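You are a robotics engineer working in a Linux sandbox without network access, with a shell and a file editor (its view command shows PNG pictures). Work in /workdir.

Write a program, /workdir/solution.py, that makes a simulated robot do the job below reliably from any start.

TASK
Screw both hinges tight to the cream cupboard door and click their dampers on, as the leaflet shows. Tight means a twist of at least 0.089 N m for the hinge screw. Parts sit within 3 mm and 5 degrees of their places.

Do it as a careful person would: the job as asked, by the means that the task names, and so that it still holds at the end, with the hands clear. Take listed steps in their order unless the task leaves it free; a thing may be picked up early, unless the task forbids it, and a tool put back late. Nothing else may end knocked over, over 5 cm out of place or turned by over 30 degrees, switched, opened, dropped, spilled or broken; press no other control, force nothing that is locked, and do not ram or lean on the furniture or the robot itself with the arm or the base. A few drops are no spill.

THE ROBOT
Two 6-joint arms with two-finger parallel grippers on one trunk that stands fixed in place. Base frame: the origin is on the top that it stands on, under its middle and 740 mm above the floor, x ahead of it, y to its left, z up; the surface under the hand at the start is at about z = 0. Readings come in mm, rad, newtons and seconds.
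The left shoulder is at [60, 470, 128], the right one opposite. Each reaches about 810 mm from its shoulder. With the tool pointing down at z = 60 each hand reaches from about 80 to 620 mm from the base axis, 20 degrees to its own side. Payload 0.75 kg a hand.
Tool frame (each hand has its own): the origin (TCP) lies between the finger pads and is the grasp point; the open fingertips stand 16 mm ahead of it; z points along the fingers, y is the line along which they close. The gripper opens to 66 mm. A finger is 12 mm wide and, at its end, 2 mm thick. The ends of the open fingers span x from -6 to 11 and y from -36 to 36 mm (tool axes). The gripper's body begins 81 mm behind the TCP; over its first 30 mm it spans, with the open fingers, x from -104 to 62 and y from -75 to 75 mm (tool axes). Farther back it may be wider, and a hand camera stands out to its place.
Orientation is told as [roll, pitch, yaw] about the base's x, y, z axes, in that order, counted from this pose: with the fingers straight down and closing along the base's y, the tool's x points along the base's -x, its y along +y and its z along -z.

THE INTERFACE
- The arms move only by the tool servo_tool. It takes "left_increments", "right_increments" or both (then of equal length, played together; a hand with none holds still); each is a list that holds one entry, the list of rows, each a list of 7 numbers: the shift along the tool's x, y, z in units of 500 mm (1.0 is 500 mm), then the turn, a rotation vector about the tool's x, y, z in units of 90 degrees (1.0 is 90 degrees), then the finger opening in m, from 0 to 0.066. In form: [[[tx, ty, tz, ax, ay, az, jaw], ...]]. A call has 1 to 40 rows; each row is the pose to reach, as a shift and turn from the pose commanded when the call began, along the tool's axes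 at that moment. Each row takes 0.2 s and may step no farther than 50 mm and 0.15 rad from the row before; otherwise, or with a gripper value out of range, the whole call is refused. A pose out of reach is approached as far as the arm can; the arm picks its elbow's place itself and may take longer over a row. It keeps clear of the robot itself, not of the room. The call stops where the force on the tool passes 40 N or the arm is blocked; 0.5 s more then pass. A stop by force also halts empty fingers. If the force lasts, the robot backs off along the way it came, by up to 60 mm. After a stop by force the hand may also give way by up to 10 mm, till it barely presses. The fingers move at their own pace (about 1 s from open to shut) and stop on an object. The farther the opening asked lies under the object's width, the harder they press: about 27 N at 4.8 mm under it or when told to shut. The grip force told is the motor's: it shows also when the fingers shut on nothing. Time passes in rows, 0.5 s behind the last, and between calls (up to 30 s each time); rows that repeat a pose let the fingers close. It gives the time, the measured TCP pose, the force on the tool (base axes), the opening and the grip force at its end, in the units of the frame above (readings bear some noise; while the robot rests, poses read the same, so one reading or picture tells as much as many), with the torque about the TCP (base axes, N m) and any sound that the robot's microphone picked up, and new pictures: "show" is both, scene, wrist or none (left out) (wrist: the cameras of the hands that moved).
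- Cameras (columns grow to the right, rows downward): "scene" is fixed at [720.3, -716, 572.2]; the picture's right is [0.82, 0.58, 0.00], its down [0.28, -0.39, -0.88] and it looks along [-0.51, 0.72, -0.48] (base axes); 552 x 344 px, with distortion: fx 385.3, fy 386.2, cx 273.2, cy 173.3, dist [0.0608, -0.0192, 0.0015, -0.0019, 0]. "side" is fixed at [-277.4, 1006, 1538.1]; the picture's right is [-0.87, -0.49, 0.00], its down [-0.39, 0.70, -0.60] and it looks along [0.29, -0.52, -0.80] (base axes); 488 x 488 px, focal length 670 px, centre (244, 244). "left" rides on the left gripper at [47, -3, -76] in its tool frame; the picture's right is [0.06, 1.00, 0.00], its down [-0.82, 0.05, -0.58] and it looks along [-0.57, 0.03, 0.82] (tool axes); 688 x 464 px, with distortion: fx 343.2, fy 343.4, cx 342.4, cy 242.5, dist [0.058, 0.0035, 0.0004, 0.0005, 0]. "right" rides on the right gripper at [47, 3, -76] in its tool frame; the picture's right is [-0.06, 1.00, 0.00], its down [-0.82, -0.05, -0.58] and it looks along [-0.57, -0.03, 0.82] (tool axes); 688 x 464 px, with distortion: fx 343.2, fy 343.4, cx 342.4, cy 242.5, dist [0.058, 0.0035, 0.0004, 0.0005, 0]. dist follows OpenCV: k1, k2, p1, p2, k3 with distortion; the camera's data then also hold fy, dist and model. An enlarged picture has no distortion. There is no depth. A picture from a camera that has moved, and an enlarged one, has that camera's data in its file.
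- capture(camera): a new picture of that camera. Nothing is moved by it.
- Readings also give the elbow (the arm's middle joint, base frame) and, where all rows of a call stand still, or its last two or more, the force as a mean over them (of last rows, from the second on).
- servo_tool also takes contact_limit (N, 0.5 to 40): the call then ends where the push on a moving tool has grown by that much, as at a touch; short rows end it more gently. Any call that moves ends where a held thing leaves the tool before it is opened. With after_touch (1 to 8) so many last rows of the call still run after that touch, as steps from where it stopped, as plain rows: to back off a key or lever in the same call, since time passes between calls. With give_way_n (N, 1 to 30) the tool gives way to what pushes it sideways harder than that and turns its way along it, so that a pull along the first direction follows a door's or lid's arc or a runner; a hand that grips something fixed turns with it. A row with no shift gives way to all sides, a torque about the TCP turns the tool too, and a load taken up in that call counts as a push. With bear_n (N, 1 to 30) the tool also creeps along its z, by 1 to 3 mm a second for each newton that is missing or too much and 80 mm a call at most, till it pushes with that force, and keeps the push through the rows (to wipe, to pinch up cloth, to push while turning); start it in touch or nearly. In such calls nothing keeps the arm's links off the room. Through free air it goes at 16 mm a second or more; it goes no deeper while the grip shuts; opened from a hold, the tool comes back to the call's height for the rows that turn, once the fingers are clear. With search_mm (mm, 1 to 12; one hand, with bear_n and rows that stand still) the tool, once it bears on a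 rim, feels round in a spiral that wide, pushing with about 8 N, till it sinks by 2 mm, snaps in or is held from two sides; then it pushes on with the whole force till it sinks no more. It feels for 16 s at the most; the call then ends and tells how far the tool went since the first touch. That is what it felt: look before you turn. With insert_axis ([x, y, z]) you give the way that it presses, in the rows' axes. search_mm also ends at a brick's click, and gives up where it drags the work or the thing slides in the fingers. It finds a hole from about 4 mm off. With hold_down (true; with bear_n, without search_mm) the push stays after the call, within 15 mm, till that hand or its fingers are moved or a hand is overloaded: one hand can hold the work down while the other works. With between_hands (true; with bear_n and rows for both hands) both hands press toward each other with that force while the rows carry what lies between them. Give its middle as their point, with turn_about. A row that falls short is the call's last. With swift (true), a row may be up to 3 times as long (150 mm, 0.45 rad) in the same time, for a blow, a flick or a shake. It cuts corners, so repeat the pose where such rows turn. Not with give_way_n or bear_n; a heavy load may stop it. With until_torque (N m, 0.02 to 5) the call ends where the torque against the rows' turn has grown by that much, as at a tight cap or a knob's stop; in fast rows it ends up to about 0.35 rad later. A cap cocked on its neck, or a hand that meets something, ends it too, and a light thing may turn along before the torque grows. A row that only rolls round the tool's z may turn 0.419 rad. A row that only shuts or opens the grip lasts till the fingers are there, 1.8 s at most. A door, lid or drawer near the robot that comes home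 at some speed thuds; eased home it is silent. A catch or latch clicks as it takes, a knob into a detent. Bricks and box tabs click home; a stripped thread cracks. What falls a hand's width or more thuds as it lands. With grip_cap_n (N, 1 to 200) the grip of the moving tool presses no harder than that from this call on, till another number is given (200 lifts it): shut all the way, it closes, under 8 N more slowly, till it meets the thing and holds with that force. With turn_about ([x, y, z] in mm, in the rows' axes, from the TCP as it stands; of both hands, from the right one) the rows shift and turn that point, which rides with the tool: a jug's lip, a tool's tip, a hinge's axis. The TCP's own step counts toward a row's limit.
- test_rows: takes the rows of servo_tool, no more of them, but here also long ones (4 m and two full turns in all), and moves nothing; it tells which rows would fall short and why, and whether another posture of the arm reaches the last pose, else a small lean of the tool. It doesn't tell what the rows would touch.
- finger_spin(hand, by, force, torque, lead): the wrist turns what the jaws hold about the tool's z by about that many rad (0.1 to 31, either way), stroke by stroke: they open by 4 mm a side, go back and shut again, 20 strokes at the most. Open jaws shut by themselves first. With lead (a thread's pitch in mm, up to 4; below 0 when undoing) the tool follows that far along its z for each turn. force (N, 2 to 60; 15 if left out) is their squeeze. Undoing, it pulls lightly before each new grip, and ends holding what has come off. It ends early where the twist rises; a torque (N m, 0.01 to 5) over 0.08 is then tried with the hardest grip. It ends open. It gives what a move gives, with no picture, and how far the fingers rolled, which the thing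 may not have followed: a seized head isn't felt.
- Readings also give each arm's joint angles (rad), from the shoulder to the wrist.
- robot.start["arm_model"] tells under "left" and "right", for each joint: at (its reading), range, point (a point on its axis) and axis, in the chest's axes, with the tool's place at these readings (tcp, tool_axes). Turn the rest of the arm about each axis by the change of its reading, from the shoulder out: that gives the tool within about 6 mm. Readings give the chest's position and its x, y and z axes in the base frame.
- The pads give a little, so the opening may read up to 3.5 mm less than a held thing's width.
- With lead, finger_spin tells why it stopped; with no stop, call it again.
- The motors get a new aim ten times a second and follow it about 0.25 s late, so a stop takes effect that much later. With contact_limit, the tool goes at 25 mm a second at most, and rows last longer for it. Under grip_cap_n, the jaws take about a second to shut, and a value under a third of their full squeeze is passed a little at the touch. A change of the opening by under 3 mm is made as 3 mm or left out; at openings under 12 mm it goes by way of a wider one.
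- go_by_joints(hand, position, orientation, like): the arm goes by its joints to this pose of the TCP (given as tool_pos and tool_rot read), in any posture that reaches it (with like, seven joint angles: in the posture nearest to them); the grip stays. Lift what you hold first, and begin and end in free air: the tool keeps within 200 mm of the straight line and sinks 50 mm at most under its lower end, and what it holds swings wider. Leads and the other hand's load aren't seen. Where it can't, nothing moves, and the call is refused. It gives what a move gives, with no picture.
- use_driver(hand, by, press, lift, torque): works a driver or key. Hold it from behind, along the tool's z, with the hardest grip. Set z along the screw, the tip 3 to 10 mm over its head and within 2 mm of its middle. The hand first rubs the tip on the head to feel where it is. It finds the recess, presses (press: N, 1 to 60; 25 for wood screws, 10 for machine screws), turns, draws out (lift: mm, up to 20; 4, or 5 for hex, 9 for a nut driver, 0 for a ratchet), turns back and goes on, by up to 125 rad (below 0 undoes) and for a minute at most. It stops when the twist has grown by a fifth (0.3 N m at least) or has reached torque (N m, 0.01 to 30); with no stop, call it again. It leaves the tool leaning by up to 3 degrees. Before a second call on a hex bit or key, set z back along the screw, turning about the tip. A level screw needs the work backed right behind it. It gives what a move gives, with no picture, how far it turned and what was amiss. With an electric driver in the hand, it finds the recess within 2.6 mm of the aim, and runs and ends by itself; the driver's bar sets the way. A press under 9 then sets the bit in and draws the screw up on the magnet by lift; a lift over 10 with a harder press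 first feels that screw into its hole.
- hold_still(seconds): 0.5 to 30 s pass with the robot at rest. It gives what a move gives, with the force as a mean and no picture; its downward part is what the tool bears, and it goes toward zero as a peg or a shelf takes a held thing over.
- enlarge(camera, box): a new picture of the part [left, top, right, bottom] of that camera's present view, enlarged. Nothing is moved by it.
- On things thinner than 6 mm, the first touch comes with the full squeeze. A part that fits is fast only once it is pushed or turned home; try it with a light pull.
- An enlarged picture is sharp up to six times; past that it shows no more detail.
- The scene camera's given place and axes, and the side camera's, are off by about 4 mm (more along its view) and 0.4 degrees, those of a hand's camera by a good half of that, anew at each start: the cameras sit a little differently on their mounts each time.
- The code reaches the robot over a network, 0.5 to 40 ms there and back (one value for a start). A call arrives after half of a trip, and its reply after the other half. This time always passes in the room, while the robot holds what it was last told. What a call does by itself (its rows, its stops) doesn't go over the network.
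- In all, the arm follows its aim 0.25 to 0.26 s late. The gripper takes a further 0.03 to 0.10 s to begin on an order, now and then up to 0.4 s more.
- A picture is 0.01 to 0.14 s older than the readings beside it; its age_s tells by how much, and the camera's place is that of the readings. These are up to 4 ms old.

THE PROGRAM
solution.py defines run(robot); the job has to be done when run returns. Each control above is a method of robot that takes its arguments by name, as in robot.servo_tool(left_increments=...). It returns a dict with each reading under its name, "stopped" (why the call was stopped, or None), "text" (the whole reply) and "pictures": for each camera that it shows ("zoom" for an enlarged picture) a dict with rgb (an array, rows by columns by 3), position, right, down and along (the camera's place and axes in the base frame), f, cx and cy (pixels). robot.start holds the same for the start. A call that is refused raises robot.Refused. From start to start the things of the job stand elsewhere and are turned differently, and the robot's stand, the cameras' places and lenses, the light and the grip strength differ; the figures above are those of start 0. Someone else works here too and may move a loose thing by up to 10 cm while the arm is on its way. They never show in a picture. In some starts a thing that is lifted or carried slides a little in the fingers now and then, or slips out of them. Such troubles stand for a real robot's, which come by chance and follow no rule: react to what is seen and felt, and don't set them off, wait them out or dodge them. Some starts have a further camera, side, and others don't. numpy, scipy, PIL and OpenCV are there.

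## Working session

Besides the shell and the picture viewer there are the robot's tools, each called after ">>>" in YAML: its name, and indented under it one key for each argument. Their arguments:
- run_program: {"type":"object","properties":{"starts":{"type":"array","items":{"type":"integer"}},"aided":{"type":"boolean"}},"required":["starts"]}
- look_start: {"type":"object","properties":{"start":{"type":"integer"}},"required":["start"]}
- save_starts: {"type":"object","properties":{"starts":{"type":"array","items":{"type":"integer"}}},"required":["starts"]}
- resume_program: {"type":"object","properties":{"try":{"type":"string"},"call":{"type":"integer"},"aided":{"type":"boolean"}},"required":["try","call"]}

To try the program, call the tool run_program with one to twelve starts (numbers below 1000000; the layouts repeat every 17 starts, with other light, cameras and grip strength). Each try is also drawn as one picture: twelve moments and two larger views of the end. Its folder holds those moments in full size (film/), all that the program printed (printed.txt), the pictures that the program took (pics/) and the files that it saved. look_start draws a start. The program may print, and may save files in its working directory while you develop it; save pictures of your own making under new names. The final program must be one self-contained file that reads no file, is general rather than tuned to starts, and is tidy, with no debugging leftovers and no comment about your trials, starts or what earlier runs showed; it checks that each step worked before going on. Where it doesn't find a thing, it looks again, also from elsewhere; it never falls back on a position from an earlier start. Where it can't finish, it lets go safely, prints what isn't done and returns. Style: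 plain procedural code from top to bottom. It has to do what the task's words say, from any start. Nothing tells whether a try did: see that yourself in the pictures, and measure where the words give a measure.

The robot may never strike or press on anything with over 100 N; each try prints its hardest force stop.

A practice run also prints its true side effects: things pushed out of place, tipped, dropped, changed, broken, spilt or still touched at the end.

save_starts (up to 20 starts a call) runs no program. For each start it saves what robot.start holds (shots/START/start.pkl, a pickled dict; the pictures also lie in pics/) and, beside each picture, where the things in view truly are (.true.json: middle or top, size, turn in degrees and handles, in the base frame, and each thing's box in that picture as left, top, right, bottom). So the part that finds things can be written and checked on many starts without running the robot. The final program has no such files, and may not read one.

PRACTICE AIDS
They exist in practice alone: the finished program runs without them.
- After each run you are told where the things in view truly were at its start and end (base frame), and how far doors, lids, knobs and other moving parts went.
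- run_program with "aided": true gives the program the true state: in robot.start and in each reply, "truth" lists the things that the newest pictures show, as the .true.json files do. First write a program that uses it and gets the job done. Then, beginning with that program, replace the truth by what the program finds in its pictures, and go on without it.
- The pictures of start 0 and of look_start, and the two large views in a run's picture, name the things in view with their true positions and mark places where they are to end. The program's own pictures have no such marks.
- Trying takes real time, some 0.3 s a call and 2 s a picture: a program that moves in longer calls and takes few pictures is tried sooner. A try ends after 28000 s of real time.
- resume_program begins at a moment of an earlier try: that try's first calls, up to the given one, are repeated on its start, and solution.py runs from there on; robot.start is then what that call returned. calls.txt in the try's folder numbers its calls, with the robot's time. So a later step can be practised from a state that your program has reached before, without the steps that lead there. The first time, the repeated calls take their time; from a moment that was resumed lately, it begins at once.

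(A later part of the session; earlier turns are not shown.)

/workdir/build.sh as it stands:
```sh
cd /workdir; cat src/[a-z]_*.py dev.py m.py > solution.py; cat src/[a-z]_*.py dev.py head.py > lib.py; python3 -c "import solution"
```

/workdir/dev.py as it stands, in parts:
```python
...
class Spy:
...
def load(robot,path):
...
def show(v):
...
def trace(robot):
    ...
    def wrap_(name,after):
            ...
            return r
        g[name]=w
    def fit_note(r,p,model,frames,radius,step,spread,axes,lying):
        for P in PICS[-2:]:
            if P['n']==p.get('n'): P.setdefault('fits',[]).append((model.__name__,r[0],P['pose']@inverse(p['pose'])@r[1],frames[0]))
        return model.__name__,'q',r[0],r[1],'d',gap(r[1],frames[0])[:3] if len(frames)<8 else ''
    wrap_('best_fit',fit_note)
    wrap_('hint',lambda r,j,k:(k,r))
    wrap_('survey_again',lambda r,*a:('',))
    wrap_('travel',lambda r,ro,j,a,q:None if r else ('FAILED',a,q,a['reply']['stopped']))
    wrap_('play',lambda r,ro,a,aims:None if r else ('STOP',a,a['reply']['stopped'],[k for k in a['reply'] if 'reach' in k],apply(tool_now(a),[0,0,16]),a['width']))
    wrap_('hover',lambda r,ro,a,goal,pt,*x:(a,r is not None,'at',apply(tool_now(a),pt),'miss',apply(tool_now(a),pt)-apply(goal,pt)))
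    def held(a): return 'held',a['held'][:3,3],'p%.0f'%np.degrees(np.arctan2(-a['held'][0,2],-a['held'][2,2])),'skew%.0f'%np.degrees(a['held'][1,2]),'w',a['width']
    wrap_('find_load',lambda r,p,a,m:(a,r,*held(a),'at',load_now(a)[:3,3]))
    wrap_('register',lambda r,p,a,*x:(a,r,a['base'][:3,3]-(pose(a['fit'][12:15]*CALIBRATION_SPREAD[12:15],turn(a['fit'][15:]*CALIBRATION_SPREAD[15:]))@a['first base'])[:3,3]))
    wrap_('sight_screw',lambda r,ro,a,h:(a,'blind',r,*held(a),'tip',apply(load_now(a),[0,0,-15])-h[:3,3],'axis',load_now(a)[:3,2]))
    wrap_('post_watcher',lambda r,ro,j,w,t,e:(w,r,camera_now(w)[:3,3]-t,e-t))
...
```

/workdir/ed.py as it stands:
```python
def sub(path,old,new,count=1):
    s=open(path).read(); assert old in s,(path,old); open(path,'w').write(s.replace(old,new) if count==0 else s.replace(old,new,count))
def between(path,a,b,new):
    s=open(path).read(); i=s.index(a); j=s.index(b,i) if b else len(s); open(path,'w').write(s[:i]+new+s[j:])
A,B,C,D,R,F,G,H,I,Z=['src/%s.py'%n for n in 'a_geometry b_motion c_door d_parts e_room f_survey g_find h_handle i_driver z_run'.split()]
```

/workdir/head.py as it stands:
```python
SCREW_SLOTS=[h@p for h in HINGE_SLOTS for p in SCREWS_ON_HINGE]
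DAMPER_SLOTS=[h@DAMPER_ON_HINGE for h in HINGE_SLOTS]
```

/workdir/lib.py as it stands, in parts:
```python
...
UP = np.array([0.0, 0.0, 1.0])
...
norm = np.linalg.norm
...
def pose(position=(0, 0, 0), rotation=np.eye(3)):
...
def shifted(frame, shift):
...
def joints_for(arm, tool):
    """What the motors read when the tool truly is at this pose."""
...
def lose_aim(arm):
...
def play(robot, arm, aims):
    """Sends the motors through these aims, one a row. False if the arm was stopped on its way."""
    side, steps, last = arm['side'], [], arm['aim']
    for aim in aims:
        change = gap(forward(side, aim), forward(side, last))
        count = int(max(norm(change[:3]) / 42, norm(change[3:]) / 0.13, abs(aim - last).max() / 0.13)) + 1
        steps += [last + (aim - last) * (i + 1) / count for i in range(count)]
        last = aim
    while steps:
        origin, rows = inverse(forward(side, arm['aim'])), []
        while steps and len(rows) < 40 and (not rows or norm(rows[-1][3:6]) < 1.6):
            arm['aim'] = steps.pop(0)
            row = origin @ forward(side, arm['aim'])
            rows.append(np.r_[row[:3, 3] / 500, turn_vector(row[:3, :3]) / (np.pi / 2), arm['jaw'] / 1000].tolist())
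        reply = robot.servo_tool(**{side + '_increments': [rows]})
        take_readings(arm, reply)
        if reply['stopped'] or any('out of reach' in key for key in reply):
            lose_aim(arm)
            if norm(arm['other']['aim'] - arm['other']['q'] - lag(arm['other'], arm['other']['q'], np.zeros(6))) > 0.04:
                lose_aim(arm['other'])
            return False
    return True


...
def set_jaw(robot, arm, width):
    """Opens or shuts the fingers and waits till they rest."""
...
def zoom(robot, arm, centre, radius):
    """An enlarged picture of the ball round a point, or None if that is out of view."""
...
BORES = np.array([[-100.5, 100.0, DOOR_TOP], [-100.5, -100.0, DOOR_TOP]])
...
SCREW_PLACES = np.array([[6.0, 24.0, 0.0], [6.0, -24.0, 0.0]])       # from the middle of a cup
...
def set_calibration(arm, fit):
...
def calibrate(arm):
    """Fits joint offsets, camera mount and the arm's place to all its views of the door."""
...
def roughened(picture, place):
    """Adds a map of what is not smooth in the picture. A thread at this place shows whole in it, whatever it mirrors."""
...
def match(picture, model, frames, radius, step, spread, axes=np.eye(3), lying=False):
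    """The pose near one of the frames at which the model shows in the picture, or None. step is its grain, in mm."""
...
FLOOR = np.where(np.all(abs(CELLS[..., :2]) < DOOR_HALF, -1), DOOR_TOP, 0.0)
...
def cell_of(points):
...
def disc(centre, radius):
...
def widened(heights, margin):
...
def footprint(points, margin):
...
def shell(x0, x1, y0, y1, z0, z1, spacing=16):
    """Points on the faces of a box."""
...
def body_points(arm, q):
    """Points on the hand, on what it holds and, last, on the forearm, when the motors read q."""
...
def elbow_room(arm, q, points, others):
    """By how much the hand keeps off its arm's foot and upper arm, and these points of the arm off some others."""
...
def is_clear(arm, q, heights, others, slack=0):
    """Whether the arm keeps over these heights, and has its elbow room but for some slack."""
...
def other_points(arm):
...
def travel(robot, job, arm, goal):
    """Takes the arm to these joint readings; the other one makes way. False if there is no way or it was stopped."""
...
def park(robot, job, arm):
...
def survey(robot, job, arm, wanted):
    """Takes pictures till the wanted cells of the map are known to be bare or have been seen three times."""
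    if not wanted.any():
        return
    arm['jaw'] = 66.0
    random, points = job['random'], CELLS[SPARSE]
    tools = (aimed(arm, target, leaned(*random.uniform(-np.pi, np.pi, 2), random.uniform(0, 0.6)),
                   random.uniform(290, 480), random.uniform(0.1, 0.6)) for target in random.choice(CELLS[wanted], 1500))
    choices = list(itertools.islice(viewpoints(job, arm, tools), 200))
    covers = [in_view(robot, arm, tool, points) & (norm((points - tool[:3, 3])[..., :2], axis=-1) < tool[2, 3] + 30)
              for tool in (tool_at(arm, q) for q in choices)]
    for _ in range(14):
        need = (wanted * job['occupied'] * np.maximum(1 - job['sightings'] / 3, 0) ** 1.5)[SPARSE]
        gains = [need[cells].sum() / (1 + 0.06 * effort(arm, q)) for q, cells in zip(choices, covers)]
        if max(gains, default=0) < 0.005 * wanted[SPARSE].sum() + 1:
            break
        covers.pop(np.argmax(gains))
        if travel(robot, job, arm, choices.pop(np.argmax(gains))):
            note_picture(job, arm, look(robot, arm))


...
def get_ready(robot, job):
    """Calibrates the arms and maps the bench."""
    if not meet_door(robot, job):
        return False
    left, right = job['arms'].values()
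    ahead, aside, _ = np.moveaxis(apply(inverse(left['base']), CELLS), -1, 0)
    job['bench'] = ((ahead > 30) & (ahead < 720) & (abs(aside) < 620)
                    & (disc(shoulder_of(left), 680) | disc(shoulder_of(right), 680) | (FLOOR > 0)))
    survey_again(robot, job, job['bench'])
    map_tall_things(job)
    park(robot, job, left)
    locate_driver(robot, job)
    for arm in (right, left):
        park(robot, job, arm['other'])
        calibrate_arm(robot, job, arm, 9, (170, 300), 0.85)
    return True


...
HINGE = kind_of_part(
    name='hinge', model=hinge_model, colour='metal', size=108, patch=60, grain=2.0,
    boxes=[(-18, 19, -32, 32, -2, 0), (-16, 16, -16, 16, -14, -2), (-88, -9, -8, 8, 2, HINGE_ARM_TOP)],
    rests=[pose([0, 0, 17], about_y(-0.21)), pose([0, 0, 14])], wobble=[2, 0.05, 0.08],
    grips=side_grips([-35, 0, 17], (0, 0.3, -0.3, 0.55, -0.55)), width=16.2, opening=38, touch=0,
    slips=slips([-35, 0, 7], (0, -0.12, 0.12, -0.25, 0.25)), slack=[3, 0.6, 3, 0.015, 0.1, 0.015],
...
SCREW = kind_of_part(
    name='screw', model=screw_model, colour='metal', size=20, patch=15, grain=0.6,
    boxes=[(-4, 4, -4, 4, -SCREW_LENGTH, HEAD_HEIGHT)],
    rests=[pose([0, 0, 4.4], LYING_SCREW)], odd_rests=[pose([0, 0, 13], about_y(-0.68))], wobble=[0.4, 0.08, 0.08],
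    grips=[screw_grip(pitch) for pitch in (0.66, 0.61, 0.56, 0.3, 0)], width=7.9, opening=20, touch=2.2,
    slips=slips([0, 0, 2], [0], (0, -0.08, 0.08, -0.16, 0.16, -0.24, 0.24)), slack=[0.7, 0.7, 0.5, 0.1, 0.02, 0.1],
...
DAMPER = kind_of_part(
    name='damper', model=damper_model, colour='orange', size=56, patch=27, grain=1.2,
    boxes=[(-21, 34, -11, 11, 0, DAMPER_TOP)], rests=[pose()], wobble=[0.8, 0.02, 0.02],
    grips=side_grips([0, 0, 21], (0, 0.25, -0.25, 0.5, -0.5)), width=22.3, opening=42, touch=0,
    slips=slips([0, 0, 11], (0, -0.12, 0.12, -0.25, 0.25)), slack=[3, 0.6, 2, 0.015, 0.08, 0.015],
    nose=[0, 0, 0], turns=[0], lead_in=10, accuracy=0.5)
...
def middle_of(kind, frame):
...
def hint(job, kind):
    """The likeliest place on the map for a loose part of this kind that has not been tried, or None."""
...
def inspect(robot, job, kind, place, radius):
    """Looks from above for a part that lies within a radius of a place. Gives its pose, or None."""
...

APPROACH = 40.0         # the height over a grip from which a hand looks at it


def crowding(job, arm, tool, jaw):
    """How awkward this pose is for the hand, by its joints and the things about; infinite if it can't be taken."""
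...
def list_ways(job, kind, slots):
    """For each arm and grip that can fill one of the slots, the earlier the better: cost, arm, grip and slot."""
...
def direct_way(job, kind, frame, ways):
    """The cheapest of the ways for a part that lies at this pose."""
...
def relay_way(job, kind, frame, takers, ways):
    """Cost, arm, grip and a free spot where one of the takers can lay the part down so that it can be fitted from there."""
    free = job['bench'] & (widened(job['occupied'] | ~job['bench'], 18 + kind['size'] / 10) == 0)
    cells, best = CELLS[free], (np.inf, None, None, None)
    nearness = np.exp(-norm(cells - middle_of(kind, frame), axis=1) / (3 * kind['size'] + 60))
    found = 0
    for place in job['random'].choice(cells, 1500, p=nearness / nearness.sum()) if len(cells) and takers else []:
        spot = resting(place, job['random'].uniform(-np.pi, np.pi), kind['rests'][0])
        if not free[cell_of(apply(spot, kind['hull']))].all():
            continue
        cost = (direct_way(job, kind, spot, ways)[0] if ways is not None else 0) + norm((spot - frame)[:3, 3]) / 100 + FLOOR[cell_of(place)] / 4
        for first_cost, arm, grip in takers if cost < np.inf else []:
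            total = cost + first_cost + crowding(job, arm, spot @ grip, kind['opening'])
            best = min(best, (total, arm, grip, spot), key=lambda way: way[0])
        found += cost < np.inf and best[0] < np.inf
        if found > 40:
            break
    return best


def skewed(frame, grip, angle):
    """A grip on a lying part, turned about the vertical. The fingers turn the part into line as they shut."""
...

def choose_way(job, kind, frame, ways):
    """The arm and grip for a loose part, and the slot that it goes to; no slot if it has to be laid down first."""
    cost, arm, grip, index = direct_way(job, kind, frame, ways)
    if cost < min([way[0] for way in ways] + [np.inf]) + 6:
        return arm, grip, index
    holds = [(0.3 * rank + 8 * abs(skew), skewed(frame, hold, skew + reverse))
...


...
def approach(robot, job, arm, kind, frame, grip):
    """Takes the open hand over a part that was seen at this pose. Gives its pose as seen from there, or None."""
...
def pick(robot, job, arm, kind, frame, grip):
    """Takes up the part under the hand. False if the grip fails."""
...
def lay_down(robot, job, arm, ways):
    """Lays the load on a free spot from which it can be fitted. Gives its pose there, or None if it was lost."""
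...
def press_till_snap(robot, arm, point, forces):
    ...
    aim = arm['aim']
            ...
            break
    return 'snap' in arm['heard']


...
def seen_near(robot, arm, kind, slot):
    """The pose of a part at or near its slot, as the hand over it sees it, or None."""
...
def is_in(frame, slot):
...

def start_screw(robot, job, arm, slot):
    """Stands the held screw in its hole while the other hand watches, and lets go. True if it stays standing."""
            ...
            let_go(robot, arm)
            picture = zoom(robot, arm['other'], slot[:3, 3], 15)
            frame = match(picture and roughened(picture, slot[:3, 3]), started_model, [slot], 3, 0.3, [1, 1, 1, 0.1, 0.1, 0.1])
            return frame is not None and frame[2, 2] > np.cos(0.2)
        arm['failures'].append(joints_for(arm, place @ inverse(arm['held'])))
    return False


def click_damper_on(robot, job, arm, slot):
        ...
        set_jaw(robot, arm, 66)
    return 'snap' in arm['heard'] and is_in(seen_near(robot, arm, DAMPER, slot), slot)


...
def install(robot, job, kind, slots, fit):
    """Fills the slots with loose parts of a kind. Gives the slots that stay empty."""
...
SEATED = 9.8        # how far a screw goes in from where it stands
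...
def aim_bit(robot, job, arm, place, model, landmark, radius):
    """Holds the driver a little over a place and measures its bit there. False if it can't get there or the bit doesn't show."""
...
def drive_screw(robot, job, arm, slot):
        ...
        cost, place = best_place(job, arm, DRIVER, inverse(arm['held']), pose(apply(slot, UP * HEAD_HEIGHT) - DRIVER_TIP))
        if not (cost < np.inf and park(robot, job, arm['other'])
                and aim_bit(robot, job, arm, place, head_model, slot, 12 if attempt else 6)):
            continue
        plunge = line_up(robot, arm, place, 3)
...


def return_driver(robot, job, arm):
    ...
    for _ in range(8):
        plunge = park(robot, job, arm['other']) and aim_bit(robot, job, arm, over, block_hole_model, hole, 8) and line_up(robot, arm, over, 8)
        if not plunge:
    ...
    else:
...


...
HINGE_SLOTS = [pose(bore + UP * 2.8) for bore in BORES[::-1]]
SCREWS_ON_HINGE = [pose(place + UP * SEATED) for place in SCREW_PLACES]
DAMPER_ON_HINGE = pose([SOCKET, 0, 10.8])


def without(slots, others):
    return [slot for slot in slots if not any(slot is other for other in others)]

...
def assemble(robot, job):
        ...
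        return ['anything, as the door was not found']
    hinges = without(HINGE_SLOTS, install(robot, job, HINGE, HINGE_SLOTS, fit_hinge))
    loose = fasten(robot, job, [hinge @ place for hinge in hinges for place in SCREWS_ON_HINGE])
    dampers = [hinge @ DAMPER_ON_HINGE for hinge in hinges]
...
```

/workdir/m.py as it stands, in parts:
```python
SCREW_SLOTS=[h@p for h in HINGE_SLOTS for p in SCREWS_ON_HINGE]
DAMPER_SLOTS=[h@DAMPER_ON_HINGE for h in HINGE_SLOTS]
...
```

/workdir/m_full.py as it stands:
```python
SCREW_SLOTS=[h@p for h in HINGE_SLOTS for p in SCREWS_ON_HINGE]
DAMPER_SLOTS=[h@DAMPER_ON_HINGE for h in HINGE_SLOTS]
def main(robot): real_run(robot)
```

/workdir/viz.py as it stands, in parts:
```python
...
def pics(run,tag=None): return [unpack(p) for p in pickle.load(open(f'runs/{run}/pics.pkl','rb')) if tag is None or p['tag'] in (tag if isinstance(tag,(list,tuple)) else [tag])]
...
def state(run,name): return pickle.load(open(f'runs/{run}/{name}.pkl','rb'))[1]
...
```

View /workdir/v/a.png

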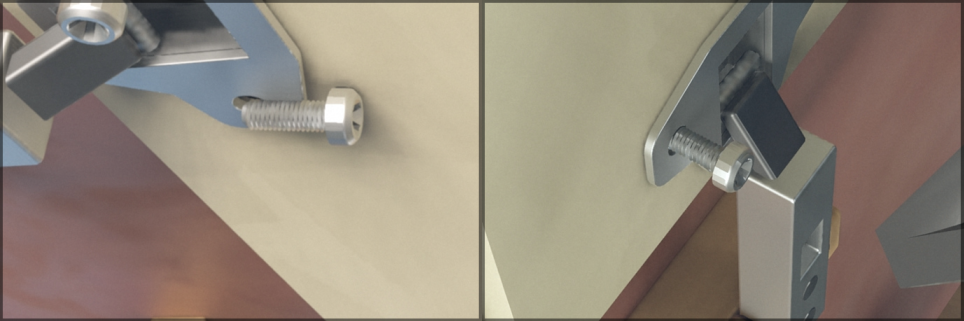

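```bash
cd /workdir && cat > e3.py <<'E'
from ed import *
sub(H,'''def start_screw(robot''','''def screw_stands(robot, arm, slot):
    """Whether the hand's camera shows a screw upright in a slot."""
    picture = zoom(robot, arm, slot[:3, 3], 15)
    for view in [] if picture is None else [roughened(picture, slot[:3, 3]), picture]:
        frame = match(view, started_model, [slot], 3, 0.3, [1, 1, 1, 0.1, 0.1, 0.1])
        if frame is not None and frame[2, 2] > np.cos(0.2):
            return True
    return False


def start_screw(robot''')
between(H,"            picture = zoom(robot, arm['other'], slot[:3, 3], 15)","        arm['failures'].append(joints_for(arm, place","            return screw_stands(robot, arm['other'], slot)\n")
sub(H,'''    return 'snap' in arm['heard'] and is_in(seen_near(robot, arm, DAMPER, slot), slot)
''','''    return 'snap' in arm['heard']
''')
# approach jaw
sub(H,'''    arm['jaw'] = 66.0
    set_calibration(arm, arm['fit'])
    if not travel(robot, job, arm, joints_for(arm, shifted(frame @ grip, UP * APPROACH))):
        return None
''','''    arm['jaw'] = 66.0
    set_calibration(arm, arm['fit'])
    above = joints_for(arm, shifted(frame @ grip, UP * APPROACH))
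    if not is_clear(arm, above, FLOOR, other_points(arm)):
        set_jaw(robot, arm, kind['opening'])
    if not travel(robot, job, arm, above):
        return None
''')
# takers, clearing away
between(H,"def choose_way","# -----",'''def list_takers(job, kind, frame):
    """The easiest ways to take up a part that lies at this pose, whatever comes after: cost, arm and grip."""
    holds = [(0.3 * rank + 8 * abs(skew), skewed(frame, hold, skew + reverse))
             for rank, hold in enumerate(kind['grips']) for skew in (0, 0.55, -0.55) for reverse in (0, np.pi)]
    takers = [(crowding(job, arm, frame @ hold, kind['opening']) + cost, arm, hold) for arm in job['arms'].values() for cost, hold in holds]
    return sorted((taker for taker in takers if taker[0] < np.inf), key=lambda taker: taker[0])[:8]


def choose_way(job, kind, frame, ways):
    """The arm and grip for a loose part, and the slot that it goes to; no slot if it has to be laid down first."""
    cost, arm, grip, index = direct_way(job, kind, frame, ways)
    if cost < min([way[0] for way in ways] + [np.inf]) + 6:
        return arm, grip, index
    relay = relay_way(job, kind, frame, list_takers(job, kind, frame), ways)
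    return (arm, grip, index) if cost <= relay[0] + 1 else (relay[1], relay[2], None)


''')
sub(H,"    free = job['bench'] & (widened(job['occupied'] | ~job['bench'], 18 + kind['size'] / 10) == 0)\n","    free = ~BY_HINGES & (widened(job['occupied'] | ~job['bench'], 18 + kind['size'] / 10) == 0)\n")
sub(H,'''APPROACH = 40.0         # the height over a grip from which a hand looks at it
''','''APPROACH = 40.0         # the height over a grip from which a hand looks at it
BY_HINGES = np.any([footprint(bore + shell(*box), 20) for bore in BORES for box in HINGE['boxes']], axis=0)
''')
open(H,'a').write('''

def clear_away(robot, job, kind, slots):
    """Lays those loose parts of a kind elsewhere that no hand could get at once the hinges are in."""
    job['tried'] = ~BY_HINGES
    for _ in range(6):
        place = hint(job, kind)
        if place is None:
            break
        frame = inspect(robot, job, kind, place, 8 + 0.4 * kind['size'])
        takers = [] if frame is None or not BY_HINGES[cell_of(middle_of(kind, frame))] else list_takers(job, kind, frame)
        if not takers:
            job['tried'] |= disc(place, kind['patch'])
            continue
        _, arm, grip = takers[0]
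        park(robot, job, arm['other'])
        seen = approach(robot, job, arm, kind, frame, grip)
        if seen is not None and pick(robot, job, arm, kind, seen, grip):
            lay_down(robot, job, arm, list_ways(job, kind, slots))
        else:
            arm['failures'].append(joints_for(arm, frame @ grip))


''')
sub(Z,"    hinges = without(HINGE_SLOTS, install(","    clear_away(robot, job, SCREW, screw_slots(HINGE_SLOTS))\n    hinges = without(HINGE_SLOTS, install(")
sub(Z,"[hinge @ place for hinge in hinges for place in SCREWS_ON_HINGE])","screw_slots(hinges))")
sub(Z,"SCREWS_ON_HINGE = [pose(place + UP * SEATED) for place in SCREW_PLACES]\n","")
sub(Z,"def without(",'''def screw_slots(hinges):
    """Where the screws of these hinges stand before they are driven."""
    return [hinge @ pose(place + UP * SEATED) for hinge in hinges for place in SCREW_PLACES]


def without(''')
sub(I,'''        if not (cost < np.inf and park(robot, job, arm['other'])
                and aim_bit(robot, job, arm, place, head_model, slot, 12 if attempt else 6)):
''','''        park(robot, job, arm['other'])
        if cost == np.inf or not aim_bit(robot, job, arm, place, head_model, slot, 12 if attempt else 6):
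''')
sub(I,'''        plunge = park(robot, job, arm['other']) and aim_bit(robot''','''        park(robot, job, arm['other'])
        plunge = aim_bit(robot''')
sub(B,'''        reply = robot.servo_tool(**{side + '_increments': [rows]})
''','''        try:
            reply = robot.servo_tool(**{side + '_increments': [rows]})
        except robot.Refused:
            lose_aim(arm)
            return False
''')
for f in ('head.py','m_full.py'): sub(f,"[h@p for h in HINGE_SLOTS for p in SCREWS_ON_HINGE]","screw_slots(HINGE_SLOTS)")
sub('dev.py',"    wrap_('survey_again'","    wrap_('clear_away',lambda r,*a:('',))\n    wrap_('survey_again'")
E
python3 e3.py && cp m_full.py m.py && sh build.sh && cat > t5.py <<'E'
from viz import *
import time
job=state('055_start214','hinges')
for a in job['arms'].values(): calibrate(a)
P=[p for p in pickle.load(open('runs/055_start214/pics.pkl','rb')) for f in p.get('fits',[]) if f[0]=='screw_model' and f[1]>0.4 and norm(f[2][:2,3]-[-237,-412])<25]
fr=[f[2] for p in P for f in p['fits'] if f[0]=='screw_model' and f[1]>0.4][0]; print(show(fr))
for c,a,g in list_takers(job,SCREW,fr):
    t=fr@g; h=dict(a,jaw=20); q=joints_for(a,t); q2=joints_for(a,shifted(t,UP*40)); h2=dict(a,jaw=66)
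    print('%.1f'%c,a['side'],t[:3,2],q,elbow_room(h,q,body_points(h,q),other_points(a)),elbow_room(h2,q2,body_points(h2,q2),other_points(a))[0])
t=time.time(); w=list_ways(job,SCREW,SCREW_SLOTS); print(show(choose_way(job,SCREW,fr,w)),time.time()-t)
for run in ('055_start219','055_start210','055_start220','055_start205','055_start214','055_start215','055_start206','055_start207'):
    job=state(run,'cal'); job['tried']=~BY_HINGES; hs=[]
    for _ in range(6):
        p=hint(job,SCREW)
        if p is None: break
        hs.append(p[:2]); job['tried']|=disc(p,15)
    print(run,hs)
E
python3 t5.py
```

```text
<[-237.1 -412.3    4.1] z[-0.02  0.96  0.27]>
7.3 right [-0.25 -0.4  -0.88] [ 0.62 -0.07  2.56 -0.21  1.08 -0.26] [  0.31  55.11 692.47] -9.742675534248079
8.6 right [-0.23 -0.36 -0.9 ] [ 0.6  -0.11  2.59 -0.2   1.04 -0.29] [ -2.14  51.05 699.98] -10.004407565430505
(r <[ 9.3  3.2 10.5] z[-0.74 -0.25 -0.62]> None) 0.5454747676849365
055_start219 [array([-150., -108.]), array([-141., -120.]), array([-138., -141.])]
055_start210 [array([-147.,  -72.]), array([-153.,   72.]), array([-138.,  -60.]), array([-168.,   72.]), array([-135.,  147.]), array([-138.,  126.])]
055_start220 [array([-138.,  144.])]
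055_start205 [array([-138., -144.])]
055_start214 [array([-138., -144.])]
055_start215 [array([-138., -144.]), array([-138.,  144.])]
055_start206 [array([-138.,  144.])]
055_start207 [array([-138., -144.]), array([-198., -114.])]
```

```bash
cd /workdir && python3 - <<'E'
from ed import *
sub(H,"    job['tried'] = ~BY_HINGES\n    for _ in range(6):","    job['tried'] = ~BY_HINGES\n    for _ in range(8):")
E
cp m_full.py m.py; sh build.sh
```

```text
(no output)
```

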